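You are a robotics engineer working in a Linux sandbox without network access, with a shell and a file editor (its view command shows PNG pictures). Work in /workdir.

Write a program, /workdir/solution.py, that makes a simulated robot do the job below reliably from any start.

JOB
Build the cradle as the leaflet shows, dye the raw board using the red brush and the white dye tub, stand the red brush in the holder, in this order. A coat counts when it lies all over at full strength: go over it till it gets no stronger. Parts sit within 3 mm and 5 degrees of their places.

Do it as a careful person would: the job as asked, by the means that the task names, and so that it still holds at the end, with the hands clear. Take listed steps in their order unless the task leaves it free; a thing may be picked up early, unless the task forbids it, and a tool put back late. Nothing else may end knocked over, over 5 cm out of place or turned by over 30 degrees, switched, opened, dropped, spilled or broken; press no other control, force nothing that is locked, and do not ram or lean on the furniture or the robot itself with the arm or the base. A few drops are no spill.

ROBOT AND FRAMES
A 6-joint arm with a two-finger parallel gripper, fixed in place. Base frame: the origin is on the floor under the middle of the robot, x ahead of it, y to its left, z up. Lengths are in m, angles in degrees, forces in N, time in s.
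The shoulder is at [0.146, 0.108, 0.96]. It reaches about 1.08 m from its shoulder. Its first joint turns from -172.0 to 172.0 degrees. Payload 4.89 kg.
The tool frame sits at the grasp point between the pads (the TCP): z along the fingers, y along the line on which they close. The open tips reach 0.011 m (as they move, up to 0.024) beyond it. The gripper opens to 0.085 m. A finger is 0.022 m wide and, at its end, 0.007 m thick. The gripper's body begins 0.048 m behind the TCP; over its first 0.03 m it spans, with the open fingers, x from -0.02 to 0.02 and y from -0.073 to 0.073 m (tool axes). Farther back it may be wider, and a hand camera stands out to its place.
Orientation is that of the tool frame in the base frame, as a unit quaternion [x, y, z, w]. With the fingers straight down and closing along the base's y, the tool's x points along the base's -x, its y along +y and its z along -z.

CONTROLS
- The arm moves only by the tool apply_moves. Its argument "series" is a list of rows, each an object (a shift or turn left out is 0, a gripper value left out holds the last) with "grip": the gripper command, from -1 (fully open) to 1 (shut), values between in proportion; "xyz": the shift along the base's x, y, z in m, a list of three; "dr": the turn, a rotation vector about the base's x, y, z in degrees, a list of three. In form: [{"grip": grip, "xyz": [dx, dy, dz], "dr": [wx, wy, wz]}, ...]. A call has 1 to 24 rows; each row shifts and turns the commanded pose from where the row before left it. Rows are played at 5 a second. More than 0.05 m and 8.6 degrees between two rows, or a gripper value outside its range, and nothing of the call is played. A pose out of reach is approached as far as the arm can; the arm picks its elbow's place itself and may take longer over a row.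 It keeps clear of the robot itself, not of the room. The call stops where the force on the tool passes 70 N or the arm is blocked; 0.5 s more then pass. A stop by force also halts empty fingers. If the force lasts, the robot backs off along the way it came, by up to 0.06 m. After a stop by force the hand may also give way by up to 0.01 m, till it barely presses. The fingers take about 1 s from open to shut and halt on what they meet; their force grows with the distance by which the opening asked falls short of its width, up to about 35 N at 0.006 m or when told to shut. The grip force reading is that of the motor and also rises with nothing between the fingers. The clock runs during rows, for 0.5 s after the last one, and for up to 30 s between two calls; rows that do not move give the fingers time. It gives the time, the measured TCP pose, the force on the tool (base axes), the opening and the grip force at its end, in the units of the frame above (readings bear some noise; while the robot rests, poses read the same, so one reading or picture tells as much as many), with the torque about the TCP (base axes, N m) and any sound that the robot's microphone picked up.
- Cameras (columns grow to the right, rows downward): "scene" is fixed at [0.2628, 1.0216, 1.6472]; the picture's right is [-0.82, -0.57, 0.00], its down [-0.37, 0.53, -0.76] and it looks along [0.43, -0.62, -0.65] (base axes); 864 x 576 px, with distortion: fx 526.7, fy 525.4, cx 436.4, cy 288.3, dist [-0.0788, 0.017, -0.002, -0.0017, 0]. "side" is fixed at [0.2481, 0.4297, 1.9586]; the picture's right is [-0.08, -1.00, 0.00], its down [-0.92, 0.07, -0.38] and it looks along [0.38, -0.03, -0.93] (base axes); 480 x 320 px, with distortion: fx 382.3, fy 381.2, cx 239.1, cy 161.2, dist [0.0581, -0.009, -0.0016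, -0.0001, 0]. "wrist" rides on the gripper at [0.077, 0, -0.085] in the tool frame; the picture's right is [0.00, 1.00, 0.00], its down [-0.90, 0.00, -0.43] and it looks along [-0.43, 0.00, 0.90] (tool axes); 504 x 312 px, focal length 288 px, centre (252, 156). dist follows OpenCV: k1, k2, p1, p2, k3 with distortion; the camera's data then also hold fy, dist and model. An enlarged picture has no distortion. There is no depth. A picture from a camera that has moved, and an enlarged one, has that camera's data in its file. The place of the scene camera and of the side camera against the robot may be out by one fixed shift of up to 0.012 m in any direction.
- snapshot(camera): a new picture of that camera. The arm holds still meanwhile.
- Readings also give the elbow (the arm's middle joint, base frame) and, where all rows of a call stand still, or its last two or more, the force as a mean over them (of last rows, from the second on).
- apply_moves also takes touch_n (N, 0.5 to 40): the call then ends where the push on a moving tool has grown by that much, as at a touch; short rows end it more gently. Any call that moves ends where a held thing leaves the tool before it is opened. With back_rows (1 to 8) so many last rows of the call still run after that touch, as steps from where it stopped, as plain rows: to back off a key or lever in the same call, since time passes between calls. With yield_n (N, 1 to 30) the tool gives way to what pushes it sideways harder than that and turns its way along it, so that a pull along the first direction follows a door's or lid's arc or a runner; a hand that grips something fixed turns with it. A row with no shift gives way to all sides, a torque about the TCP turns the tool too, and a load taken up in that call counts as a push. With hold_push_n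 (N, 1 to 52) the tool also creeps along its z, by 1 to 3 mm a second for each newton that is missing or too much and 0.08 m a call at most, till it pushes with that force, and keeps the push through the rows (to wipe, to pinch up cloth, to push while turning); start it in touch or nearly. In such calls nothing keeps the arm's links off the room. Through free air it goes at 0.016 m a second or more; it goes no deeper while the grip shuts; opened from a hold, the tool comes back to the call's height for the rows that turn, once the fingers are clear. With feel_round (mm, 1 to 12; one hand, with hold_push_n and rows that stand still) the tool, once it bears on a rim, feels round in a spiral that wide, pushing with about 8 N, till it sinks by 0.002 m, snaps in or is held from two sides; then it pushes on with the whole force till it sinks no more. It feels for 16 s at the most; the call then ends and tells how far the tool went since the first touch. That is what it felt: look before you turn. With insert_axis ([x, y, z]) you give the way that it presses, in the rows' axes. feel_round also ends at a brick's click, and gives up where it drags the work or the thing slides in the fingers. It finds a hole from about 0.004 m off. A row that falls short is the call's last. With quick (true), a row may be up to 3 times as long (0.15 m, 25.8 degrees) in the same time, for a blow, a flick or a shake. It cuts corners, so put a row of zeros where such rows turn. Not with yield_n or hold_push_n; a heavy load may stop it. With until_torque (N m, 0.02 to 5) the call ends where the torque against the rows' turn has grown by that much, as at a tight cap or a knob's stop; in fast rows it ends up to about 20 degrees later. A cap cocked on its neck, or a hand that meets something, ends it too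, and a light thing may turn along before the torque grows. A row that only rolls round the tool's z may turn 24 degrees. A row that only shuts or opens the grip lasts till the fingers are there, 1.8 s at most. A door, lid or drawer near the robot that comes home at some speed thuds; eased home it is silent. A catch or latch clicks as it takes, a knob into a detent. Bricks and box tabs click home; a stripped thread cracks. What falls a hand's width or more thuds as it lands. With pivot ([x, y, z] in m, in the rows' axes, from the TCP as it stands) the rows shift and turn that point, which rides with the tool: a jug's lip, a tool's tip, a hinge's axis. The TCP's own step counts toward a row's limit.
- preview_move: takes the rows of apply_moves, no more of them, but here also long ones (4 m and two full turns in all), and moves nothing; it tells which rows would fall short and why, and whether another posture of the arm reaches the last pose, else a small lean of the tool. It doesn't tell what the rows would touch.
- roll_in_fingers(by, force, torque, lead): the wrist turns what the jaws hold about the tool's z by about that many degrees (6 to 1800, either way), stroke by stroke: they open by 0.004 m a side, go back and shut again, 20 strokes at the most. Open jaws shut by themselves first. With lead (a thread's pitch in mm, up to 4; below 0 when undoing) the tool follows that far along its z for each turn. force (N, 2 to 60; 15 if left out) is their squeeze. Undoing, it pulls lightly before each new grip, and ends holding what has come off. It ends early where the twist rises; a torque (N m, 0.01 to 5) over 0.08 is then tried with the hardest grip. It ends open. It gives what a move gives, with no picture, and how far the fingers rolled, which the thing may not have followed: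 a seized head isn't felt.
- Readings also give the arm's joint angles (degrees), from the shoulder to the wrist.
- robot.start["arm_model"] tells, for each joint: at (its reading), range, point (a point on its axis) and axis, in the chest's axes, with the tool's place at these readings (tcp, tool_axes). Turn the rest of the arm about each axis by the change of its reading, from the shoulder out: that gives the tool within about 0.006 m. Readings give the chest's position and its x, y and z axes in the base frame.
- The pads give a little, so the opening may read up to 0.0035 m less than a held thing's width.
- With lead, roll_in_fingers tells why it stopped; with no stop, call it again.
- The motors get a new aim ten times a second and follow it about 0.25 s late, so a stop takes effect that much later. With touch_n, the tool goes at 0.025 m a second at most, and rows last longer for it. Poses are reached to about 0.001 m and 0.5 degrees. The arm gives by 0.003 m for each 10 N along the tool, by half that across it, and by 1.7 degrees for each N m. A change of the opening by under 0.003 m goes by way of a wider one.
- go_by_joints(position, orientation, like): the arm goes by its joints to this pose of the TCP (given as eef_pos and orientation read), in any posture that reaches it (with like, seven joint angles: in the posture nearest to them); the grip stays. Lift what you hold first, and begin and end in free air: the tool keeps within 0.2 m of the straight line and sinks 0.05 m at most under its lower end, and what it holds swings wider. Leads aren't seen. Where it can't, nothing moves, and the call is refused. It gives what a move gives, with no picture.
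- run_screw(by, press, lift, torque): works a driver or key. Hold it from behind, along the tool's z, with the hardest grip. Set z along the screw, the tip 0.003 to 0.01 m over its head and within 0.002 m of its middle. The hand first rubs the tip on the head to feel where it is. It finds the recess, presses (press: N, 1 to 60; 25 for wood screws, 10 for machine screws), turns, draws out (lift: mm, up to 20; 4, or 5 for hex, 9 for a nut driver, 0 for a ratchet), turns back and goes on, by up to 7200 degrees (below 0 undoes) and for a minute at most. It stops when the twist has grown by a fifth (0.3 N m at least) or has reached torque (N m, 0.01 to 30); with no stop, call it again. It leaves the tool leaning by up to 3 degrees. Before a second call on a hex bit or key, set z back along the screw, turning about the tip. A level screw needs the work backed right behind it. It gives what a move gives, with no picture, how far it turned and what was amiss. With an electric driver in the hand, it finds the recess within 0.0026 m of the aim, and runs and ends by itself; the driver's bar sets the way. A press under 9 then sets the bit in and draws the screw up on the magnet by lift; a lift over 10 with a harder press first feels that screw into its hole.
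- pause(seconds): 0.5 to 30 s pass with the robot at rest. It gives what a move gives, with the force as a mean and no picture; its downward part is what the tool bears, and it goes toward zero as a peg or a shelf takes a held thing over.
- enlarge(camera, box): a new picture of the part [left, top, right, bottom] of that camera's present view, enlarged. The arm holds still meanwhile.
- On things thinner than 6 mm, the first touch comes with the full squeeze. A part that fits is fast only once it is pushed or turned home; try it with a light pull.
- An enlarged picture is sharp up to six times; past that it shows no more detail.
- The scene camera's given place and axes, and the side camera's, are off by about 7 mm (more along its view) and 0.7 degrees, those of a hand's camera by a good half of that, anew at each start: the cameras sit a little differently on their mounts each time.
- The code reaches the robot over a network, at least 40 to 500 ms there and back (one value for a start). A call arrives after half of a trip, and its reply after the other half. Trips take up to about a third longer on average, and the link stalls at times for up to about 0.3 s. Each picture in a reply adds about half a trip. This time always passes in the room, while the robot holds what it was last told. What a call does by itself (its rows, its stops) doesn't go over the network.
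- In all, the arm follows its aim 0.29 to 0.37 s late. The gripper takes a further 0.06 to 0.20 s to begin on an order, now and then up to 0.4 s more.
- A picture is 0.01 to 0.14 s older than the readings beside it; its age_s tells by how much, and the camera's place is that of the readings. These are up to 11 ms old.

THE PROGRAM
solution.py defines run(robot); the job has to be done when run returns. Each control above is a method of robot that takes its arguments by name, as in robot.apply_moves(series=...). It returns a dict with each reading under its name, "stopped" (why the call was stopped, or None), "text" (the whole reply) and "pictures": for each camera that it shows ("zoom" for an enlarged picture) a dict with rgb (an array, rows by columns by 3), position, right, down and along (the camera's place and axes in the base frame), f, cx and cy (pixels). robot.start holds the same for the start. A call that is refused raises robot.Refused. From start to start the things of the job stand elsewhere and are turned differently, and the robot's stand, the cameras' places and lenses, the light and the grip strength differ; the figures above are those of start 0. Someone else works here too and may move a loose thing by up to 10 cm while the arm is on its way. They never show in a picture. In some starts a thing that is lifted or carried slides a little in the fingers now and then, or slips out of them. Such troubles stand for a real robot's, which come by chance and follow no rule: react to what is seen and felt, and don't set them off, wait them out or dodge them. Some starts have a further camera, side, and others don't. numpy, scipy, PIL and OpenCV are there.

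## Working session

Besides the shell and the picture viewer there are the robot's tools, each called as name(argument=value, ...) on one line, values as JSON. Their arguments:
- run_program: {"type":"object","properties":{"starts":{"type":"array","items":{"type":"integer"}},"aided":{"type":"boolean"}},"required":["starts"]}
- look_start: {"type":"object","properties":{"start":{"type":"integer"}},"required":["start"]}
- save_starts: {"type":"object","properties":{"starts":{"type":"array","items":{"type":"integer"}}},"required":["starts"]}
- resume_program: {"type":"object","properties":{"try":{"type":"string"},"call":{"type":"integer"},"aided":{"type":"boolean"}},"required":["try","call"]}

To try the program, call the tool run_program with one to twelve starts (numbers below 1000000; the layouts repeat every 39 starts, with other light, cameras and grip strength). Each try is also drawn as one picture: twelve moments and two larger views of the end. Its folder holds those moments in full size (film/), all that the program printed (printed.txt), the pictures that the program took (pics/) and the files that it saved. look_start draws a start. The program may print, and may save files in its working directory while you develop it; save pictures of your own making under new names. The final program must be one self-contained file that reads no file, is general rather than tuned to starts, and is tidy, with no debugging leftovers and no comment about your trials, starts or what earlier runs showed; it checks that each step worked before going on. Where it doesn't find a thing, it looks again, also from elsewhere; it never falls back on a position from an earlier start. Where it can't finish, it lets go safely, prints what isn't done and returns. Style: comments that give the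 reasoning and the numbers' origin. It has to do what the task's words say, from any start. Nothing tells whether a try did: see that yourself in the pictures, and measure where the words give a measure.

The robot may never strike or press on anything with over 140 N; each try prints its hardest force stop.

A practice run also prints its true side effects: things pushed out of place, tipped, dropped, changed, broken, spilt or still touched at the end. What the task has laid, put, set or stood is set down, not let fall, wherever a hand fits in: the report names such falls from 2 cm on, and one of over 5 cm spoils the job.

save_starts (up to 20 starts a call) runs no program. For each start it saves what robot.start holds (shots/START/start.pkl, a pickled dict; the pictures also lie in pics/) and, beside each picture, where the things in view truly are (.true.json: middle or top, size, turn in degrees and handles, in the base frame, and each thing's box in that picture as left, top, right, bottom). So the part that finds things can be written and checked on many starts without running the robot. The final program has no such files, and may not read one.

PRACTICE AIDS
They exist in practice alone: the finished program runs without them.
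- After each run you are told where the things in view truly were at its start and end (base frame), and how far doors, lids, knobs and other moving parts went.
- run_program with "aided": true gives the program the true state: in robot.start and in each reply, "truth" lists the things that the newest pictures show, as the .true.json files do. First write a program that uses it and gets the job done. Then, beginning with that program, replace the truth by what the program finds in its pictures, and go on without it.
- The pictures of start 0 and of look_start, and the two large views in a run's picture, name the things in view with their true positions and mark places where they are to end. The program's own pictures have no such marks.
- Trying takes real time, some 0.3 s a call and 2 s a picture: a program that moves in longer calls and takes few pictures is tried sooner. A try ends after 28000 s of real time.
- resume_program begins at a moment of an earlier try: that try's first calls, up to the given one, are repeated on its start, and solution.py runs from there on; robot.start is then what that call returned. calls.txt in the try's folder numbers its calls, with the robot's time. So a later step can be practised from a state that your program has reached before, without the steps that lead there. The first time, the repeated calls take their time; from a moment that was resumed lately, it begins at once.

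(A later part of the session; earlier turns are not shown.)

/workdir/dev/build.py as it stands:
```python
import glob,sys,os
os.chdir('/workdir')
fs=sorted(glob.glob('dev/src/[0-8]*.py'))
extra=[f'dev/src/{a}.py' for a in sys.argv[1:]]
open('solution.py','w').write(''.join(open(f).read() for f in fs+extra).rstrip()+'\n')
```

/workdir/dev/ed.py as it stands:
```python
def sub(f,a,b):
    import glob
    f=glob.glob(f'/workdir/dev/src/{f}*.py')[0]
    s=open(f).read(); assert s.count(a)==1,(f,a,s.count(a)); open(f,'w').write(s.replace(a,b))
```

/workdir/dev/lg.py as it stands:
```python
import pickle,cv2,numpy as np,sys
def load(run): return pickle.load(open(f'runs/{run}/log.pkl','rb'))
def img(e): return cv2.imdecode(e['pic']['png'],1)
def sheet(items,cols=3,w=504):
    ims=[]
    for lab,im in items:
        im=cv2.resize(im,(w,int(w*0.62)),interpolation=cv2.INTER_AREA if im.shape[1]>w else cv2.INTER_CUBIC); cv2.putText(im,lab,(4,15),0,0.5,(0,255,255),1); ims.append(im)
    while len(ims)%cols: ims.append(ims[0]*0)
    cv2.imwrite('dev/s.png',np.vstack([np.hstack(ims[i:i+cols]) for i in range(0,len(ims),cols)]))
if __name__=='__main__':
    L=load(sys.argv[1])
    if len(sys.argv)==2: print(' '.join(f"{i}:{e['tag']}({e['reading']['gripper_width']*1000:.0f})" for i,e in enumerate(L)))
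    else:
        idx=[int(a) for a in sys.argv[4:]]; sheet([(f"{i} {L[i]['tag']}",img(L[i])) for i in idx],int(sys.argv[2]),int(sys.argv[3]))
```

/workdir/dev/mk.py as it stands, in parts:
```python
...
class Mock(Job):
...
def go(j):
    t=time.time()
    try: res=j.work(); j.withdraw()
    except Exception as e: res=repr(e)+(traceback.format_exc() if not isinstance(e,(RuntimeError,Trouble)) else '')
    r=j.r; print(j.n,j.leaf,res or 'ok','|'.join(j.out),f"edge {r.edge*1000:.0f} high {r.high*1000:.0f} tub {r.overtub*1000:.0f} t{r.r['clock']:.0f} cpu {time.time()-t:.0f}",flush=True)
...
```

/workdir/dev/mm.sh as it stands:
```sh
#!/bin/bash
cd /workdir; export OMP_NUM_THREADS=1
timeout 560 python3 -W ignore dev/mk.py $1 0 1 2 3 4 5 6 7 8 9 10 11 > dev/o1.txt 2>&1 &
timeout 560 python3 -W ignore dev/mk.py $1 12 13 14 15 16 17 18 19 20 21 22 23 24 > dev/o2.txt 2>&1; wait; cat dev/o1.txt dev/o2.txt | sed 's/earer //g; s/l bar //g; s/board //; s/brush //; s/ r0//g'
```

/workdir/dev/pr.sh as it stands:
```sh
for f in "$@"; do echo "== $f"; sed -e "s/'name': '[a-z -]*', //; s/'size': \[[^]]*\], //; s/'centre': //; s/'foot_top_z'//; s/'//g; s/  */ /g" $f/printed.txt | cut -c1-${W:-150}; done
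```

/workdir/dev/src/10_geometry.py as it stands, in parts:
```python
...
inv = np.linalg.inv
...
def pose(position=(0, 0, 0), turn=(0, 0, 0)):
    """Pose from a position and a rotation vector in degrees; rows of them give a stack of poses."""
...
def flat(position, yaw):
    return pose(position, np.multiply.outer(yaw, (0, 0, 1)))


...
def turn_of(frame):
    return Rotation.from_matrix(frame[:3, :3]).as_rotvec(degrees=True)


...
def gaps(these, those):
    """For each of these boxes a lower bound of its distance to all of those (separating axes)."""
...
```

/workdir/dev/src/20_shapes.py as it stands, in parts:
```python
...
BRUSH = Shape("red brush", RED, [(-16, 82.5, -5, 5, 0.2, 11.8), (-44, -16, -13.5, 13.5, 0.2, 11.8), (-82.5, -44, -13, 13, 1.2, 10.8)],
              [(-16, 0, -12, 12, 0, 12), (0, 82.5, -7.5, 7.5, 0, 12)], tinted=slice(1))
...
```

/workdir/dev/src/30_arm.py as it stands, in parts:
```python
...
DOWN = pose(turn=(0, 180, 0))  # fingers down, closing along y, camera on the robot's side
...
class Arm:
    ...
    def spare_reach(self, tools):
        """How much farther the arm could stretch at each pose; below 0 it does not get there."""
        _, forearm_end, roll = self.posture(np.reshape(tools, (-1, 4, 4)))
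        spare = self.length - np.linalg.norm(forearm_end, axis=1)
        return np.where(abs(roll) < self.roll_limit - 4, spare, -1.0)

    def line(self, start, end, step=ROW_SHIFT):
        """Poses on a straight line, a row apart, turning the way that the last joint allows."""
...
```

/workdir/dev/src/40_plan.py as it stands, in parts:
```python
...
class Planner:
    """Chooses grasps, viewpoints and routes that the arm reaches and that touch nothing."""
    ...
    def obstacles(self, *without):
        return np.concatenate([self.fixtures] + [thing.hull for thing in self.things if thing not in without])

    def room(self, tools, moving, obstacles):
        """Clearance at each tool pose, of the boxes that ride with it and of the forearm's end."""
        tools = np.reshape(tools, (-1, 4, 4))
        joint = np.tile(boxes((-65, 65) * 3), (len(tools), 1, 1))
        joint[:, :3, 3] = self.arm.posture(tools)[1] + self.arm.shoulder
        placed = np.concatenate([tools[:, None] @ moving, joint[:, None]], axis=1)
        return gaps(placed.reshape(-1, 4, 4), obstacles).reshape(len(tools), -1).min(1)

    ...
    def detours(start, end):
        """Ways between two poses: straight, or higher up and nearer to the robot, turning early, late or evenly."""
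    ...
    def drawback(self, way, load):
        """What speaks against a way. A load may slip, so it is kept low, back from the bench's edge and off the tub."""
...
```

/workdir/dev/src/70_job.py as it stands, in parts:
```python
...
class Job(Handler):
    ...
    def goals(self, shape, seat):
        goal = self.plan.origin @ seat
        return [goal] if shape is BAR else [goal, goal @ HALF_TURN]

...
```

```bash
cd /workdir && cat > dev/t1.py <<'E'
import sys; sys.path[:0]=['.','dev']
from mk import *
r0=Planner.route
def route(s,end,moving,obstacles,load=None):
    res=r0(s,end,moving,obstacles,load)
    if load is not None and j.held.shape is not BRUSH:
        start=s.arm.tool; z=max(t[2,3] for t in res)-max(start[2,3],end[2,3])
        print(j.held.shape.name,'rise',round(z,3),start[:3,3].round(3),end[:3,3].round(3),'ends',s.room([start,end],moving,obstacles).round(3), s.arm.spare_reach([start,end]).round(3))
        if z>0.03:
            for way in sorted(s.detours(start,end),key=lambda way:s.drawback(way,load))[:12]:
                fine=np.array([t for p,q in zip(way,way[1:]) for t in s.arm.line(p,q,0.015)]); room=s.room(fine,moving,obstacles); k=room.argmin()
                G=[(gaps(fine[k]@moving,o[None]).min(),i) for i,o in enumerate(obstacles)]; i=min(G)[1]
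                print('   ',len(way),round(max(t[2,3] for t in way)-max(start[2,3],end[2,3]),3),'reach',s.arm.spare_reach(fine).min().round(3),'room',room.min().round(4),k,len(fine),'obst',i,obstacles[i][:3,3].round(3),'mov',gaps(fine[k]@moving,obstacles).argmin())
    return res
Planner.route=route
j=Mock(int(sys.argv[1])); go(j)
E
python3 -W ignore dev/t1.py 0
```

```text
bearer rise 0.02 [0.573 0.593 0.851] [0.797 0.286 0.86 ] ends [0.032 0.008] [0.179 0.146]
bearer rise 0.035 [0.67  0.582 0.851] [0.713 0.286 0.86 ] ends [0.013 0.008] [0.03  0.225]
    2 0.0 reach 0.04 room -0.0316 7 28 obst 10 [0.787 0.651 0.94 ] mov 11
    4 0.0 reach 0.028 room -0.0306 8 30 obst 10 [0.787 0.651 0.94 ] mov 11
    4 0.0 reach 0.033 room -0.0397 19 49 obst 10 [0.787 0.651 0.94 ] mov 14
    4 0.0 reach 0.028 room -0.0182 38 49 obst 20 [0.797 0.29  0.816] mov 11
    4 0.0 reach 0.036 room -0.0221 20 32 obst 10 [0.787 0.651 0.94 ] mov 14
    5 0.0 reach 0.028 room -0.0418 20 50 obst 10 [0.787 0.651 0.94 ] mov 14
    5 0.0 reach 0.028 room -0.0182 38 50 obst 20 [0.797 0.29  0.816] mov 11
    4 0.0 reach 0.028 room -0.0235 8 32 obst 10 [0.787 0.651 0.94 ] mov 11
    4 0.0 reach 0.036 room -0.0171 41 50 obst 20 [0.797 0.29  0.816] mov 11
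    4 0.0 reach 0.034 room -0.0363 6 50 obst 10 [0.787 0.651 0.94 ] mov 14
    4 0.0 reach 0.028 room -0.0161 40 49 obst 20 [0.797 0.29  0.816] mov 11
    4 0.01 reach 0.026 room -0.0291 9 31 obst 10 [0.787 0.651 0.94 ] mov 11
nail bar rise 0.035 [ 0.613 -0.012  0.85 ] [0.734 0.385 0.87 ] ends [0.011 0.01 ] [0.333 0.264]
    2 0.0 reach 0.264 room -0.013 12 28 obst 25 [0.713 0.29  0.828] mov 11
    4 0.0 reach 0.264 room -0.0073 15 31 obst 25 [0.713 0.29  0.828] mov 14
    4 0.0 reach 0.264 room -0.0175 8 49 obst 32 [0.667 0.042 0.827] mov 11
    4 0.0 reach 0.264 room -0.0155 10 50 obst 32 [0.667 0.042 0.827] mov 11
    4 0.0 reach 0.211 room -0.0339 32 50 obst 10 [0.787 0.651 0.94 ] mov 11
    4 0.01 reach 0.263 room 0.0027 16 32 obst 25 [0.713 0.29  0.828] mov 14
    5 0.0 reach 0.264 room -0.0115 11 51 obst 32 [0.667 0.042 0.827] mov 14
    5 0.0 reach 0.211 room -0.0339 32 51 obst 10 [0.787 0.651 0.94 ] mov 11
    4 0.01 reach 0.263 room -0.0141 7 49 obst 32 [0.667 0.042 0.827] mov 11
    4 0.01 reach 0.264 room -0.013 11 50 obst 32 [0.667 0.042 0.827] mov 14
    4 0.01 reach 0.21 room -0.0339 33 51 obst 10 [0.787 0.651 0.94 ] mov 11
    4 0.0 reach 0.264 room 0.002 23 38 obst 25 [0.713 0.29  0.828] mov 14
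nail bar rise 0.01 [0.667 0.042 0.848] [0.755 0.195 0.868] ends [0.024 0.01 ] [0.307 0.189]
board rise 0.05 [0.618 0.308 0.847] [0.755 0.256 0.903] ends [0.027 0.022] [0.214 0.196]
    2 0.0 reach 0.196 room -0.0241 8 32 obst 29 [0.713 0.29  0.816] mov 11
    4 0.0 reach 0.196 room -0.021 12 37 obst 37 [0.755 0.195 0.847] mov 11
    4 0.0 reach 0.196 room -0.0114 14 46 obst 33 [0.755 0.195 0.832] mov 11
    4 0.0 reach 0.196 room -0.0201 18 43 obst 29 [0.713 0.29  0.816] mov 11
    4 0.01 reach 0.194 room -0.0158 14 38 obst 37 [0.755 0.195 0.847] mov 11
    4 0.01 reach 0.196 room -0.0035 16 47 obst 33 [0.755 0.195 0.832] mov 11
    4 0.0 reach 0.196 room -0.0253 18 40 obst 37 [0.755 0.195 0.847] mov 11
    4 0.0 reach 0.114 room -0.0239 28 46 obst 2 [1.303 0.04  0.82 ] mov 11
    4 0.0 reach 0.196 room -0.0201 18 46 obst 29 [0.713 0.29  0.816] mov 11
    4 0.01 reach 0.194 room -0.0217 21 43 obst 24 [0.755 0.385 0.832] mov 11
    5 0.0 reach 0.196 room -0.0143 23 47 obst 24 [0.755 0.385 0.832] mov 11
    5 0.0 reach 0.114 room -0.0239 28 47 obst 2 [1.303 0.04  0.82 ] mov 11
0 (361, 37) ok earer c0.6 r0 t15 h51|earer c1.5 r0 t15 h66|l bar c4.4 r0 t40 h77|l bar c0.5 r0 t0 h52|board c1.7 r0 t25 h128|brush c0.3 r0 t25 h56 edge 23 high 128 tub 0 t375 cpu 31
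```

```bash
cd /workdir && sed -i 's/if z>0.03:/if z>0.04:/; s/\[:12\]:/[:70]:/; s/print(.   .,len(way)/if room.min()>0: print("   ",(np.array(way)[1:-1,:3,3]*1000).round().tolist(),round(s.drawback(way,load),3),len(way)/' dev/t1.py && python3 -W ignore dev/t1.py 0 | cut -c1-220
```

```text
bearer rise 0.02 [0.573 0.593 0.851] [0.797 0.286 0.86 ] ends [0.032 0.008] [0.179 0.146]
bearer rise 0.035 [0.67  0.582 0.851] [0.713 0.286 0.86 ] ends [0.013 0.008] [0.03  0.225]
nail bar rise 0.035 [ 0.613 -0.012  0.85 ] [0.734 0.385 0.87 ] ends [0.011 0.01 ] [0.333 0.264]
nail bar rise 0.01 [0.667 0.042 0.848] [0.755 0.195 0.868] ends [0.024 0.01 ] [0.307 0.189]
board rise 0.05 [0.618 0.308 0.847] [0.755 0.256 0.903] ends [0.027 0.022] [0.214 0.196]
    [[618.0, 308.0, 938.0], [618.0, 256.0, 938.0]] 3.092 4 0.035 reach 0.188 room 0.0048 18 49 obst 37 [0.755 0.195 0.847] mov 11
    [[618.0, 308.0, 938.0], [755.0, 256.0, 938.0]] 3.11 4 0.035 reach 0.187 room 0.0043 18 42 obst 37 [0.755 0.195 0.847] mov 11
    [[618.0, 308.0, 953.0], [618.0, 256.0, 953.0]] 3.156 4 0.05 reach 0.183 room 0.0171 20 50 obst 37 [0.755 0.195 0.847] mov 11
    [[618.0, 308.0, 953.0], [755.0, 256.0, 953.0]] 3.185 4 0.05 reach 0.182 room 0.0171 20 44 obst 37 [0.755 0.195 0.847] mov 11
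    [[618.0, 308.0, 938.0], [618.0, 308.0, 938.0], [755.0, 256.0, 938.0]] 3.203 5 0.035 reach 0.187 room 0.0035 26 52 obst 28 [0.755 0.385 0.847] mov 11
    [[618.0, 308.0, 938.0], [755.0, 256.0, 938.0], [755.0, 256.0, 938.0]] 3.203 5 0.035 reach 0.104 room 0.0111 31 52 obst 2 [1.303 0.04  0.82 ] mov 11
    [[618.0, 308.0, 938.0], [618.0, 308.0, 938.0], [618.0, 256.0, 938.0]] 3.215 5 0.035 reach 0.188 room 0.0035 26 53 obst 28 [0.755 0.385 0.847] mov 11
    [[618.0, 308.0, 953.0], [618.0, 308.0, 953.0], [755.0, 256.0, 953.0]] 3.278 5 0.05 reach 0.182 room 0.0166 26 54 obst 28 [0.755 0.385 0.847] mov 11
    [[618.0, 308.0, 953.0], [755.0, 256.0, 953.0], [755.0, 256.0, 953.0]] 3.278 5 0.05 reach 0.099 room 0.022 53 54 obst 37 [0.755 0.195 0.847] mov 11
    [[618.0, 308.0, 953.0], [618.0, 308.0, 953.0], [618.0, 256.0, 953.0]] 3.279 5 0.05 reach 0.183 room 0.0166 26 54 obst 28 [0.755 0.385 0.847] mov 11
    [[618.0, 308.0, 953.0], [618.0, 256.0, 953.0], [618.0, 256.0, 953.0]] 3.279 5 0.05 reach 0.183 room 0.0119 26 54 obst 37 [0.755 0.195 0.847] mov 11
    [[618.0, 308.0, 983.0], [618.0, 256.0, 983.0]] 3.289 4 0.08 reach 0.171 room 0.022 52 53 obst 37 [0.755 0.195 0.847] mov 11
    [[618.0, 308.0, 983.0], [755.0, 256.0, 983.0]] 3.335 4 0.08 reach 0.171 room 0.022 47 48 obst 37 [0.755 0.195 0.847] mov 11
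    [[618.0, 308.0, 983.0], [618.0, 256.0, 983.0]] 3.34 4 0.08 reach 0.171 room 0.007 37 46 obst 28 [0.755 0.385 0.847] mov 11
    [[618.0, 308.0, 983.0], [755.0, 256.0, 983.0]] 3.365 4 0.08 reach 0.089 room 0.0094 39 52 obst 2 [1.303 0.04  0.82 ] mov 11
    [[618.0, 308.0, 983.0], [618.0, 308.0, 983.0], [618.0, 256.0, 983.0]] 3.412 5 0.08 reach 0.171 room 0.022 56 57 obst 37 [0.755 0.195 0.847] mov 11
    [[618.0, 308.0, 983.0], [618.0, 256.0, 983.0], [618.0, 256.0, 983.0]] 3.412 5 0.08 reach 0.171 room 0.022 56 57 obst 37 [0.755 0.195 0.847] mov 11
    [[618.0, 308.0, 983.0], [618.0, 308.0, 983.0], [755.0, 256.0, 983.0]] 3.428 5 0.08 reach 0.171 room 0.022 57 58 obst 37 [0.755 0.195 0.847] mov 11
    [[618.0, 308.0, 983.0], [755.0, 256.0, 983.0], [755.0, 256.0, 983.0]] 3.428 5 0.08 reach 0.089 room 0.022 57 58 obst 37 [0.755 0.195 0.847] mov 11
    [[618.0, 308.0, 1023.0], [618.0, 256.0, 1023.0]] 3.472 4 0.12 reach 0.154 room 0.022 56 57 obst 37 [0.755 0.195 0.847] mov 11
    [[618.0, 308.0, 1023.0], [618.0, 256.0, 1023.0]] 3.522 4 0.12 reach 0.154 room 0.0155 41 48 obst 28 [0.755 0.385 0.847] mov 11
    [[618.0, 308.0, 1023.0], [755.0, 256.0, 1023.0]] 3.535 4 0.12 reach 0.154 room 0.022 51 52 obst 37 [0.755 0.195 0.847] mov 11
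    [[618.0, 308.0, 1023.0], [755.0, 256.0, 1023.0]] 3.558 4 0.12 reach 0.074 room 0.0191 50 54 obst 28 [0.755 0.385 0.847] mov 11
    [[618.0, 308.0, 1023.0], [618.0, 308.0, 1023.0], [618.0, 256.0, 1023.0]] 3.595 5 0.12 reach 0.154 room 0.022 60 61 obst 37 [0.755 0.195 0.847] mov 11
    [[618.0, 308.0, 1023.0], [618.0, 256.0, 1023.0], [618.0, 256.0, 1023.0]] 3.595 5 0.12 reach 0.154 room 0.022 60 61 obst 37 [0.755 0.195 0.847] mov 11
0 (361, 37) ok earer c0.6 r0 t15 h51|earer c1.5 r0 t15 h66|l bar c4.4 r0 t40 h77|l bar c0.5 r0 t0 h52|board c1.7 r0 t25 h128|brush c0.3 r0 t25 h56 edge 23 high 128 tub 0 t375 cpu 28
```

```bash
cd /workdir/dev && python3 - <<'E'
from ed import sub
sub('30','''        lean = (spin * Rotation.from_euler("z", -yaw[:, None], degrees=True)).as_rotvec(degrees=True)''','''        lean = (Rotation.from_euler("z", -yaw[:, None], degrees=True) * spin).as_rotvec(degrees=True)''')
sub('30','''        # The turn is split into a lean and a yaw; the yaw is unwrapped by the joint's angle.''','''        # The turn is split into a yaw and a lean, so that what is held level stays level.
        # The yaw is unwrapped by the joint's angle.''')
sub('30','''        return [pose(start[:3, 3] + s * shift, lean[0] + s * (lean[1] - lean[0]))
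                @ flat((0, 0, 0), yaw[0] + s * (yaw[1] - yaw[0])) @ DOWN
                for s in np.arange(1, rows + 1) / rows]''','''        s = np.arange(1, rows + 1)[:, None] / rows
        return list(flat(start[:3, 3] + s * shift, yaw[0] + s[:, 0] * (yaw[1] - yaw[0]))
                    @ pose(turn=lean[0] + s * (lean[1] - lean[0])) @ DOWN)''')
sub('40','''            if total.min() < best.cost:
                chosen''','''            total += np.linalg.norm(turn_of(goals[0] @ inv(part.frame))) / 360  # the less turning the better
            if total.min() < best.cost:
                chosen''')
E
cd ..; python3 dev/build.py; dev/mm.sh 361,37
```

```text
0 (361, 37) ok c0.6 t15 h51|c1.6 t15 h41|c4.6 t40 h52|c0.8 t0 h52|c1.8 t25 h78|c0.3 t25 h56 edge 23 high 78 tub 0 t359 cpu 23
1 (361, 37) ok c0.6 t15 h51|c0.6 t15 h41|c3.2 t40 h52|c1.3 t25 h52|c1.7 t25 h78|c0.3 t25 h56 edge 52 high 78 tub 0 t350 cpu 25
2 (361, 37) ok c0.6 t15 h51|c1.7 t0 h41|c3.3 t40 h62|c1.0 t0 h77|c1.7 t25 h78|c0.3 t25 h56 edge 55 high 78 tub 0 t362 cpu 20
3 (361, 37) ok c0.6 t15 h51|c0.6 t15 h41|c3.2 t40 h77|c0.8 t0 h77|c2.1 t5 h78|c0.3 t25 h56 edge 43 high 78 tub 0 t367 cpu 24
4 (361, 37) ok c0.9 t20 h51|c4.2 r5 t0 h40|c3.1 t40 h52|c0.7 t0 h70|c1.9 t5 h78|c0.3 t25 h56 edge 60 high 78 tub 0 t349 cpu 19
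5 (361, 37) ok c0.6 t15 h51|c0.6 t15 h41|c3.2 t40 h52|c0.9 t0 h52|c1.8 t25 h78|c0.3 t25 h56 edge 49 high 78 tub 0 t365 cpu 24
6 (361, 37) ok c0.6 t15 h51|c0.6 t15 h41|c3.9 t0 h70|c3.0 t40 h52|c1.0 tnan h52|c1.8 t25 h78|c0.3 t25 h56 edge 52 high 78 tub 0 t389 cpu 34
7 (361, 37) ok c0.9 t20 h51|c0.6 t10 h41|c3.4 t35 h52|c0.8 t0 h52|c1.9 t30 h78|c0.3 t25 h56 edge 36 high 78 tub 0 t373 cpu 22
8 (361, 37) ok c0.6 t15 h51|c0.6 t15 h41|c3.2 t40 h62|c0.8 t0 h52|c1.9 t30 h78|c0.3 t25 h56 edge 47 high 78 tub 0 t345 cpu 22
9 (361, 37) ok c1.9 t15 h51|c0.6 t15 h41|c3.2 t40 h52|c0.7 t0 h52|c1.7 t25 h78|c0.3 t25 h56 edge 46 high 78 tub 0 t350 cpu 19
10 (361, 37) ok c0.6 t10 h51|c0.6 t10 h41|c3.2 t40 h52|c0.8 t0 h52|c2.4 t5 h78|c0.3 t25 h56 edge 43 high 78 tub 0 t349 cpu 22
11 (361, 37) ok c0.6 t15 h51|c5.4 r5 t10 h40|c3.1 t40 h52|c0.9 t0 h52|c1.9 t30 h78|c0.3 t25 h56 edge 56 high 78 tub 0 t359 cpu 20
12 (361, 37) ok c1.0 t20 h111|c1.1 t5 h81|c3.1 t40 h92|c0.8 t0 h52|c2.0 t5 h78|c0.3 t25 h56 edge 47 high 111 tub 115 t351 cpu 24
13 (361, 37) ok c1.0 t10 h51|c0.6 t10 h41|c3.3 t40 h52|c0.8 t0 h52|c1.8 t25 h78|c0.3 t25 h56 edge 44 high 78 tub 0 t366 cpu 23
14 (361, 37) ok c0.6 t15 h51|c0.6 t15 h41|c3.2 t40 h77|c0.8 t0 h62|c1.9 t30 h78|c0.3 t25 h56 edge 50 high 78 tub 0 t356 cpu 23
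15 (361, 37) ok c0.8 t15 h51|c0.6 t15 h41|c3.2 t40 h52|c3.9 t0 h22|c1.0 t15 h52|c1.8 t25 h78|c0.3 t25 h56 edge 52 high 78 tub 0 t397 cpu 31
16 (361, 37) ok c0.6 t15 h51|c0.6 t15 h41|c3.3 t40 h52|c0.7 t0 h52|c1.8 t25 h78|c0.3 t25 h56 edge 42 high 78 tub 0 t377 cpu 19
17 (361, 37) ok c0.6 t10 h51|c3.9 r5 t15 h40|c3.0 t40 h52|c0.7 t0 h52|c1.8 t25 h78|c0.3 t25 h56 edge 46 high 78 tub 0 t347 cpu 23
18 (361, 37) ok c2.8 t10 h51|c0.6 t10 h41|c3.2 t40 h77|c0.6 t0 h77|c1.9 t5 h78|c0.3 t25 h56 edge 42 high 78 tub 0 t359 cpu 22
19 (361, 37) ok c1.4 t30 h51|c0.6 t10 h41|c3.1 t40 h52|c0.7 t0 h52|c1.7 t25 h78|c0.3 t25 h56 edge 49 high 78 tub 0 t344 cpu 22
20 (361, 37) ok c0.6 t15 h51|c2.8 t15 h41|c3.2 t40 h52|c0.8 t0 h52|c1.9 t30 h78|c0.3 t25 h56 edge 43 high 78 tub 0 t339 cpu 23
21 (361, 37) ok c3.2 t15 h51|c0.6 t15 h41|c3.2 t40 h52|c0.9 t0 h52|c2.7 t25 h78|c0.3 t25 h56 edge 63 high 78 tub 0 t352 cpu 21
22 (361, 37) ok c0.6 t15 h51|c0.6 t15 h41|c3.2 t40 h52|c0.9 t0 h52|c1.8 t25 h78|c0.3 t25 h56 edge 51 high 78 tub 0 t360 cpu 22
23 (361, 37) ok c2.4 t35 h51|c1.6 t20 h41|c3.0 t40 h77|c0.8 t0 h62|c1.8 t25 h78|c0.3 t25 h56 edge 53 high 78 tub 0 t356 cpu 19
24 (361, 37) ok c0.6 t10 h51|c2.7 t20 h41|c3.2 t40 h52|c0.8 t0 h52|c1.7 t25 h78|c0.3 t25 h56 edge 52 high 78 tub 0 t364 cpu 20
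```

```bash
cd /workdir; for s in 1 4 5 6 7 8; do echo "== $s: $(wc -l < runs/019_start$s/printed.txt) lines, $(ls runs/019_start$s/pics/*wrist.png | wc -l) pics"; grep -E "Setback" runs/019_start$s/printed.txt | cut -c1-90 | uniq -c | head -12; done; W=130 dev/pr.sh runs/019_start3 | head -90
```

```text
== 1: 228 lines, 227 pics
      1 Setback: the white dye tub is not where it was
      2 Setback: the red brush is not where it was
      1 Setback: the white dye tub is not where it was
      1 Setback: the red brush is not where it was
      2 Setback: the white dye tub is not where it was
      1 Setback: the red brush is not where it was
      1 Setback: the white dye tub is not where it was
      4 Setback: the red brush is not where it was
      1 Setback: the white dye tub is not where it was
      1 Setback: the red brush is not where it was
      1 Setback: the white dye tub is not where it was
      5 Setback: the red brush is not where it was
== 4: 120 lines, 136 pics
      1 Setback: it slipped out of the fingers
      1 Setback: the bearer is not where it was
      4 Setback: did not find the bearer again
== 5: 51 lines, 43 pics
      9 Setback: found no way to take the nail bar
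== 6: 239 lines, 222 pics
      1 Setback: the white dye tub is not where it was
      1 Setback: the red brush is not where it was
      2 Setback: the white dye tub is not where it was
      1 Setback: the red brush lies otherwise than was planned for
      1 Setback: the red brush is not where it was
      1 Setback: the red brush lies otherwise than was planned for
      1 Setback: the red brush is not where it was
      1 Setback: the red brush lies otherwise than was planned for
      1 Setback: the red brush is not where it was
      1 Setback: the red brush lies otherwise than was planned for
      1 Setback: the red brush is not where it was
      2 Setback: the white dye tub is not where it was
== 7: 111 lines, 124 pics
      1 Setback: the bearer is not where it was
      4 Setback: did not find the bearer again
== 8: 39 lines, 178 pics
      2 Setback: it slipped out of the fingers
      7 Setback: did not find the bearer again
== runs/019_start3
survey [0.7561 0.2394 0.8004] 89.97 cam [-0.7 -2.2 -7.1] [ 0.37 -0.14 0.04] front 0.2 
 leaflet [361.5 37. 0. ] -89.8 
 holder [-304.9 -22.7 0. ] -179.6 
 red brush [-310.9 -22.8 86.5] -89.6 err [ 0.6 -0.5 0.9] 
 white dye tub [-212.7 56.5 0. ] -130.9 err [ 0.4 -0.3 0.4] 
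 board [ 1.3 124.3 0. ] 88.4 err [ 0.8 -0.2 0.7] yaw 0.4 
 bearer [289.3 162.1 0. ] -95.8 err [ 1.2 -1.3 0.4] yaw 0.2 
 bearer [349.9 91.5 0. ] -92.7 err [ 0.8 -0.7 0.4] yaw 0.3 
 nail bar [-403.6 49.5 0. ] -97.8 err [ 0.4 -0.2 0.4] yaw 0.2 
 nail bar [-375.1 135.8 0. ] 83.7 err [ 1.1 -0.7 0.4] yaw -0.3
take bearer t=38.3 cost 0.5 roll 0 w 0.024 at [-0. 0. 27.] z [-0. -0. -1.]
 locate #8 q0.87 bearer err [ 1.7 -0.8 0.4] yaw 0.1
 locate #9 q0.69 bearer err [ 1.6 -0.2 0.4] yaw 0.2
 locate #9 q0.80 bearer err [ 1.6 -0.7 0.4] yaw 0.2
 hold #10 q0.93 moved [-0.1 1.1 0.2] [ 0. 0.2 -0.1] bearer err [ 1.6 -0.1 0.4] yaw 0.0
 hold #11 q0.96 moved [ 0. -2.4 -0.1] [-0. -0. 0.1] bearer err [1.6 0.5 0.6] yaw 0.1
 pressed left -0.0 off [-0. 0.8] F [-0.3 -0.3 5.2]
 locate #12 q0.72 bearer err [ 0.8 -0.6 0.4] yaw -0.2
take bearer t=131.1 cost 0.5 roll 0 w 0.024 at [-0. 0. 27.] z [-0. -0. -1.]
 locate #13 q0.84 bearer err [ 1.2 -0.4 0.4] yaw 0.2
 locate #14 q0.75 bearer err [1.1 0.1 0.4] yaw 0.2
 locate #14 q0.81 bearer err [ 1.1 -0.4 0.4] yaw 0.2
 hold #15 q0.93 moved [ 0.1 1.1 -0.3] [ 0. -0.2 0.1] bearer err [ 0.4 -0.4 -0.3] yaw 0.3
 hold #16 q0.94 moved [-0.2 -2.3 -0. ] [-0. 0.5 -0.1] bearer err [1. 0.4 0.2] yaw -0.4
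 pressed left -0.2 off [-0.2 0.7] F [-0.8 -0.2 4.5]
 locate #17 q0.94 bearer err [ 1. -0.2 0.4] yaw 0.2
take nail bar t=203.7 cost 2.8 roll 0 w 0.030 at [-19. 0. 26.] z [ 0.08 0.76 -0.64]
 locate #18 q0.97 nail bar err [ 1.4 -0.8 0.4] yaw -0.5
 locate #19 q0.93 nail bar err [ 1.3 -0.8 0.4] yaw -0.5
 locate #19 q0.95 nail bar err [ 1.4 -0.8 0.4] yaw -0.5
 hold #20 q0.95 moved [-0.3 -1.2 0.3] [-0. 0.2 -0.1] nail bar err [ 0.9 -0.8 1. ] yaw 0.5
 hold #21 q0.89 moved [0.8 0.7 0.1] [ 0. -0.5 0.1] nail bar err [ 0.4 -0.4 1.4] yaw -0.1
 pressed left 0.5 off [ 0.1 -0.1] F [-4. -1.4 4.7]
 locate #22 q0.85 nail bar err [ 1.1 -0.7 0.4] yaw -0.2
take nail bar t=277.8 cost 0.5 roll 0 w 0.030 at [-0. 0. 26.] z [-0. -0. -1.]
 locate #23 q0.93 nail bar err [0.7 0. 0.4] yaw 0.3
 locate #24 q0.93 nail bar err [1.1 0.4 0.4] yaw 0.4
 locate #24 q0.92 nail bar err [0.9 0.3 0.4] yaw 0.3
 hold #25 q0.97 moved [-0.3 1.4 0.6] [ 0. -0.2 -0.1] nail bar err [ 1.6 -0.1 1.2] yaw 0.3
 hold #26 q0.87 moved [ 0.9 -2. -0.8] [-0. -0.1 0.1] nail bar err [ 0.5 -0.2 0.1] yaw -0.4
 pressed left -0.4 off [-0.4 0.3] F [-0.4 0.3 2.8]
 locate #27 q0.84 nail bar err [1.2 0.1 0.4] yaw 0.0
take board t=346.2 cost 2.3 roll 0 w 0.056 at [-43. 0. 23.] z [ 0. 0.09 -1. ]
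 locate #28 q0.81 board err [ 1.3 -0.1 0.7] yaw 0.3
 locate #29 q0.84 board err [ 1.3 -0.9 0.7] yaw 0.4
 locate #29 q0.79 board err [ 1.2 -0.9 0.7] yaw 0.4
 hold #30 q0.83 moved [ 0.1 -0.9 -1.2] [-0.1 -0.2 0.3] board err [ 1.1 -1. -0.5] yaw -0.4
 hold #31 q0.83 moved [-0.2 -0.2 -0.3] [0. 0.4 0.1] board err [ 1.6 -1.1 -0.5] yaw 0.1
 pressed left -1.2 off [-0.2 -0.5] F [ 0.4 -1.4 3.4]
 locate #32 q0.91 board err [ 1. -0.5 0.7] yaw -0.4
 locate #35 q0.93 holder 
 locate #35 q0.70 red brush err [ 1.2 -0.7 -0.7]
take red brush t=424.7 cost 0.0 roll 0 w 0.012 at [50. -2. 6.] z [ 0.43 -0.01 -0.9 ]
 locate #36 q0.89 red brush err [ 1.1 -0.8 -0.7]
 locate #37 q0.78 red brush err [-0. -0.5 -0.7]
 locate #37 q0.80 red brush err [ 1.2 -0.6 -0.7]
 hold #38 q0.87 moved [ 0.8 -0.5 -0.5] [ 0. -0. 0.5] red brush err [ 1.1 0. -0.2]
 locate #39 q0.85 white dye tub err [ 1.4 -0.1 0.4]
 hold #40 q0.88 moved [ 0.4 -0.3 -0.1] [0. 0. 0.2] red brush err [ 0.8 -0.7 -0.4]
 locate #40 q0.92 white dye tub err [ 0.5 -0.2 0.4]
 hold #41 q0.90 moved [-0.6 -0.1 0.3] [ 0. -0. -0.1] red brush err [ 0.2 -0.6 -0.6] tilt 1/1
 paint F [-0.2, -0.4, 2.3, 3.8, 3.5, 3.1, 3.1, 2.5, 2.7, 1.4, 4.6, 0.7, 3.1, 3.6, 4.0, -0.3]
 locate #42 q0.88 white dye tub err [ 1.4 -0.4 0.4]
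 hold #43 q0.88 moved [ 0.6 -0.1 -0.4] [ 0. -0. 0.] red brush err [-0.7 -0.1 0.5]
 locate #43 q0.91 white dye tub err [ 0.2 -0.2 0.4]
 hold #44 q0.89 moved [-0.4 0.2 0.3] [ 0. -0.1 -0.2] red brush err [ 0. -0.3 0.4]
 paint F [-0.5, -0.8, 2.5, 2.9, 2.8, 3.7, 2.9, 2.4, 3.7, 3.3, 3.9, 2.7, 0.4, 3.0, 3.2, -1.0]
 locate #45 q0.88 board err [ 0.4 -0.7 0.7] yaw -0.4
 coat #45 [44, 49, 51, 49, 51, 49, 47, 43, 44, 48, 49, 52, 52, 49, 49, 43]
 locate #46 q0.90 white dye tub err [ 1.6 -0.5 0.4]
 hold #47 q0.90 moved [ 0.7 -0.2 0. ] [0. 0.1 0.2] red brush err [-0.5 -0.5 0.2]
 locate #47 q0.89 white dye tub err [ 0.5 -0.1 0.4]
 hold #48 q0.91 moved [-0.4 0.1 0.1] [-0. 0. -0.1] red brush err [-0.7 -0.3 -0.1]
 paint F [-0.4, 0.2, 2.3, 3.5, 3.3, 0.4, 3.1, 2.0, 3.7, 4.4, 3.2, 1.2, 3.2, 2.6, 3.5, -0.3]
 locate #49 q0.90 white dye tub err [ 1.6 -0.6 0.4]
 hold #50 q0.90 moved [-0.2 -0.1 -0.1] [ 0. 0. -0.] red brush err [-0.7 -0. 0.4]
 locate #50 q0.93 white dye tub err [ 0.3 -0.2 0.4]
 hold #51 q0.89 moved [ 0. 0.2 -0.3] [ 0. -0. -0.1] red brush err [-0.5 -1. 0.5]
 paint F [1.1, 0.4, 4.3, 3.9, 3.4, 2.4, 2.4, 2.7, 3.8, 2.8, 3.7, 3.3, 1.0, 2.5, 3.4, -0.4]
 locate #52 q0.80 board err [ 0.6 -0.3 0.7] yaw -0.4
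 coat #52 [43, 49, 50, 49, 51, 48, 46, 42, 44, 48, 49, 52, 52, 49, 48, 42]
 locate #53 q0.88 white dye tub err [ 1.5 -0.3 0.4]
 hold #54 q0.89 moved [0.2 0.1 0.2] [ 0. -0. -0.1] red brush err [-0.7 -0.5 0.5] tilt 0/1
 locate #54 q0.91 white dye tub err [ 0.4 -0.3 0.4]
 hold #55 q0.91 moved [ 0. 0.2 -0.1] [ 0. -0. -0.1] red brush err [0.1 0.1 0. ]
 paint F [-0.2, 0.1, 1.7, 3.8, 4.1, 2.7, 3.1, 2.3, 3.6, 4.1, 2.6, 0.9, 3.1, 3.4, 2.8, -0.5]
 locate #56 q0.84 board err [ 0.7 -0.5 0.7] yaw -0.4
 coat #56 [43, 49, 50, 49, 51, 48, 46, 42, 44, 48, 49, 52, 52, 49, 49, 43]
 locate #57 q0.87 white dye tub err [ 1.6 -0.4 0.4]
```

```bash
cd /workdir; W=130 dev/pr.sh runs/019_start3 | tail -n +91; for s in 1 6; do W=130 dev/pr.sh runs/019_start$s | grep -n -A32 "take red brush" | head -42; done
```

```text
 hold #58 q0.89 moved [-0.3 -0.1 0.3] [0. 0. 0.] red brush err [-0.6 -0.3 -0.2] tilt 0/1
 locate #58 q0.92 white dye tub err [ 0.6 -0.2 0.4]
 hold #59 q0.92 moved [-0.2 0.1 0.1] [ 0. -0. -0.] red brush err [0.2 0.2 0. ] tilt 0/1
 paint F [-1.2, -0.6, 0.5, 4.6, 3.1, 1.6, 0.7, 2.9, 0.6, 2.5, 2.5, 2.4, 3.0, 3.0, 2.2, -0.6]
 hold #60 q0.92 moved [-0.2 0.1 -0.4] [0. 0. 0.] red brush err [-0.5 -0.8 0.2]
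 paint F [-0.1, 0.1, 2.5, 3.2, 2.6, 1.6, 2.1, 3.8, 2.9, 3.2, 2.7, 1.1, 2.2, 3.5, 3.1, -1.0]
 locate #61 q0.97 board err [ 0.6 -0.6 0.7] yaw -0.2
 coat #61 [44, 49, 51, 49, 51, 48, 46, 42, 45, 48, 49, 53, 53, 49, 49, 43]
 hold #62 q0.88 moved [0.1 0.1 0.1] [ 0. 0. -0.1] red brush err [-0.3 -0.4 0.6]
 pressed left -0.2 off [0.3 0.6] F [ 0. -0.3 4.3]
 locate #65 q0.69 red brush err [ 1.5 0.1 -0.7]
 locate #67 q0.88 board err [ 0.7 -0.2 0.7] yaw -0.4
 locate #67 q0.96 bearer err [ 1.2 -0.2 0.4] yaw -0.2
 locate #67 q0.92 bearer err [ 1.3 -0.2 0.4] yaw -0.3
 locate #67 q0.89 nail bar err [ 1.3 -0.1 0.4] yaw 0.0
 locate #67 q0.88 nail bar err [ 0.8 -0.8 0.4] yaw -0.0
Done: cradle built, board dyed, brush in its holder.
cpu 61 clock 1046.8 pictures 68
 
54:take red brush t=398.7 cost 0.3 roll 0 w 0.012 at [48. 4. 6.] z [ 0.87 -0.02 -0.5 ]
55- locate #36 q0.90 red brush err [ 0.5 0.6 -1.4]
56- locate #37 q0.95 red brush err [ 1.8 0.3 -1.4]
57- locate #37 q0.91 red brush err [ 0.6 0.4 -1.4]
58- hold #38 q0.81 moved [ 0.6 -0.7 -1. ] [-0. -0.1 0.4] red brush err [ 1.1 1.3 -1.3]
59- locate #39 q0.73 white dye tub err [-0.4 0.7 -0.6]
60- hold #40 q0.86 moved [0.2 0. 0. ] [ 0. 0.1 -0.3] red brush err [ 1.1 0.5 -0.7] tilt 1/1
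61-Setback: the white dye tub is not where it was
62- hold #41 q0.88 moved [-0.1 -0.3 -0.1] [ 0. -0.1 0. ] red brush err [ 1.2 0.3 -0.7]
63- pressed left -0.4 off [-0.2 -0. ] F [-0.6 -0.3 3.8]
64- locate #44 q0.51 red brush err [ 0.7 -1.4 -1.8] tilt 3/3
65-find_again white dye tub [ 0.777 -0.024 0.799] # 45
66- found q0.88 [ 0.777 -0.024 0.799] white dye tub err [ 0.1 1.1 -0.6]
67- locate #50 q0.93 holder 
68-Setback: the red brush is not where it was
69-find_again red brush [ 0.778 -0.106 0.885] # 51
70- found q0.53 [ 0.778 -0.116 0.885] red brush err [ 0.5 0.6 -1.6] tilt 3/3
71- locate #56 q0.97 holder 
72- locate #56 q0.69 red brush err [ 0.6 0.7 -1.5] tilt 3/3
73:take red brush t=581.6 cost 0.3 roll 0 w 0.012 at [48. -4. 6.] z [ 0.87 -0.02 -0.5 ]
74-Setback: the red brush is not where it was
75-find_again red brush [ 0.778 -0.116 0.885] # 58
76- found q0.56 [ 0.777 -0.117 0.885] red brush err [ 0.2 0.1 -1.4] tilt 3/3
77- locate #63 q0.95 holder 
78- locate #63 q0.68 red brush err [ 0.5 0.7 -1.4] tilt 3/3
79:take red brush t=629.4 cost 0.3 roll 0 w 0.012 at [48. -4. 6.] z [ 0.87 -0.03 -0.5 ]
80- locate #64 q0.93 red brush err [ 0.5 0.9 -1.4] tilt 3/3
81- locate #65 q0.85 red brush err [ 0.6 0.6 -1.4] tilt 3/3
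82- locate #65 q0.86 red brush err [ 0.5 0.7 -1.4] tilt 3/3
83- hold #66 q0.85 moved [1.3 0.1 0.4] [ 0. -0. 0.1] red brush err [ 1.2 0.4 -0.9] tilt 3/3
84- locate #67 q0.76 white dye tub err [-0.1 0.8 -0.6]
85- hold #68 q0.85 moved [-0. 0.3 0.1] [ 0. 0. -0.1] red brush err [ 0.7 1.2 -0.4]
86-Setback: the white dye tub is not where it was
87- hold #69 q0.86 moved [-0.1 0.1 0.1] [ 0. -0. -0.] red brush err [ 0.6 0.4 -0.6]
88- pressed left 0.1 off [-0.4 0.2] F [-0.2 0.8 7.7]
89- locate #72 q0.64 red brush err [ 1. 1.2 -1.3] tilt 1/2
90-find_again white dye tub [ 0.777 -0.024 0.799] # 73
91- found q0.89 [ 0.777 -0.024 0.799] white dye tub err [ 0.3 1. -0.6]
92- locate #78 q0.94 holder 
93- locate #78 q0.67 red brush err [ 1. 1.1 -2.5] tilt 2/2
94:take red brush t=770.5 cost 0.3 roll 0 w 0.012 at [48. -4. 6.] z [ 0.87 -0.03 -0.5 ]
95-Setback: the red brush is not where it was
62:take red brush t=503.0 cost 0.3 roll 0 w 0.012 at [48. -4. 6.] z [ 0.87 -0.02 -0.49]
63- locate #41 q0.82 red brush err [ 0.8 -1.1 -1.6]
64- locate #42 q0.80 red brush err [ 1.9 -1.3 -1.6]
65- locate #42 q0.79 red brush err [ 0.8 -1.1 -1.6]
66- hold #43 q0.88 moved [ 1. 0.2 -1.2] [-0. -0. -0.2] red brush err [ 1.6 -1.2 -1.4]
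67- locate #44 q0.97 white dye tub err [ 0.7 -1.1 0.1]
68- hold #45 q0.93 moved [ 0.2 0.4 -0.1] [ 0. 0. -0.4] red brush err [ 1.2 -1. -1.5] tilt 0/1
69-Setback: the white dye tub is not where it was
70- hold #46 q0.93 moved [ 0.2 0.1 -0.4] [ 0. -0. -0.1] red brush err [ 1.4 -0.8 -0.5] tilt 0/1
71- pressed left -0.9 off [-0.2 0.5] F [-0.3 -0.1 5.4]
72-Setback: the red brush is not where it was
73-find_again red brush [ 0.778 -0.172 0.886] # 50
74- found q0.45 [ 0.776 -0.165 0.885] red brush err [-0.1 -1.7 -0.9] tilt 3/3
75-find_again white dye tub [ 0.79 -0.272 0.8 ] # 53
76- found q0.83 [ 0.789 -0.272 0.8 ] white dye tub err [ 0.4 -1.4 0.1]
77- locate #58 q0.94 holder 
78- locate #58 q0.71 red brush err [-0.1 -1.8 -0.9] tilt 3/3
79:take red brush t=683.6 cost 0.3 roll 0 w 0.012 at [48. 4. 6.] z [ 0.87 -0.04 -0.49]
80- locate #59 q0.78 red brush err [-0.2 -1.4 -0.9] tilt 3/3
81- locate #60 q0.78 red brush err [-0.7 -1.7 -0.9] tilt 3/3
82- locate #60 q0.78 red brush err [-0.5 -1.5 -0.9] tilt 3/3
83- hold #61 q0.91 moved [-2. -1.6 1.3] [0.1 0.2 1.4] red brush err [ 0.6 -0.9 -0.8] tilt 2/2
84- locate #62 q0.97 white dye tub err [ 0.4 -1.3 0.1]
85- hold #63 q0.90 moved [-0.9 -3.1 -0.1] [ 0. -0.1 2.5] red brush err [-0.3 -0.8 0.1] tilt 2/3
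86-Setback: the white dye tub is not where it was
87- hold #64 q0.93 moved [-0.9 -1.2 -0. ] [ 0. -0. 1.] red brush err [ 1.3 -1.4 -1.1] tilt 1/1
88- pressed left -1.3 off [-0.2 0.1] F [ 0.5 -1.3 4.3]
89- locate #67 q0.71 red brush err [ 0.2 -1.5 -1. ]
90-find_again white dye tub [ 0.789 -0.272 0.8 ] # 68
91- found q0.90 [ 0.789 -0.272 0.8 ] white dye tub err [ 0.4 -1.2 0.1]
92- locate #73 q0.92 holder 
93- locate #73 q0.69 red brush err [ 0.4 -1.4 -1.1]
94:take red brush t=839.3 cost 0.3 roll 0 w 0.012 at [48. 4. 6.] z [ 0.87 -0.07 -0.49]
95- locate #74 q0.78 red brush err [ 0.5 -1.3 -1.1]
96- locate #75 q0.83 red brush err [-0.3 -1.4 -1.1]
97- locate #75 q0.76 red brush err [ 0.4 -1.2 -1.1]
98- hold #76 q0.90 moved [ 0.4 -0.5 1.3] [-0. -0. 0.5] red brush err [ 1.6 -1.7 -1.3] tilt 2/0
99- locate #77 q0.97 white dye tub err [ 0.6 -1.3 0.1]
100- hold #78 q0.93 moved [ 0.4 -0.2 -0.2] [0. 0. 0.1] red brush err [ 1.1 -1. -1. ] tilt 0/1
101-Setback: the white dye tub is not where it was
102- hold #79 q0.94 moved [-0. 0. 0.2] [-0. -0. -0.] red brush err [ 1.1 -1.1 -0.4] tilt 0/1
103- pressed left -0.8 off [-0.2 -0.7] F [0.5 0.6 6.3]
```

```bash
cd /workdir; python3 dev/lg.py 019_start3 3 420 36 37 38 40 41 44 45 62 67
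```

```text
(no output)
```

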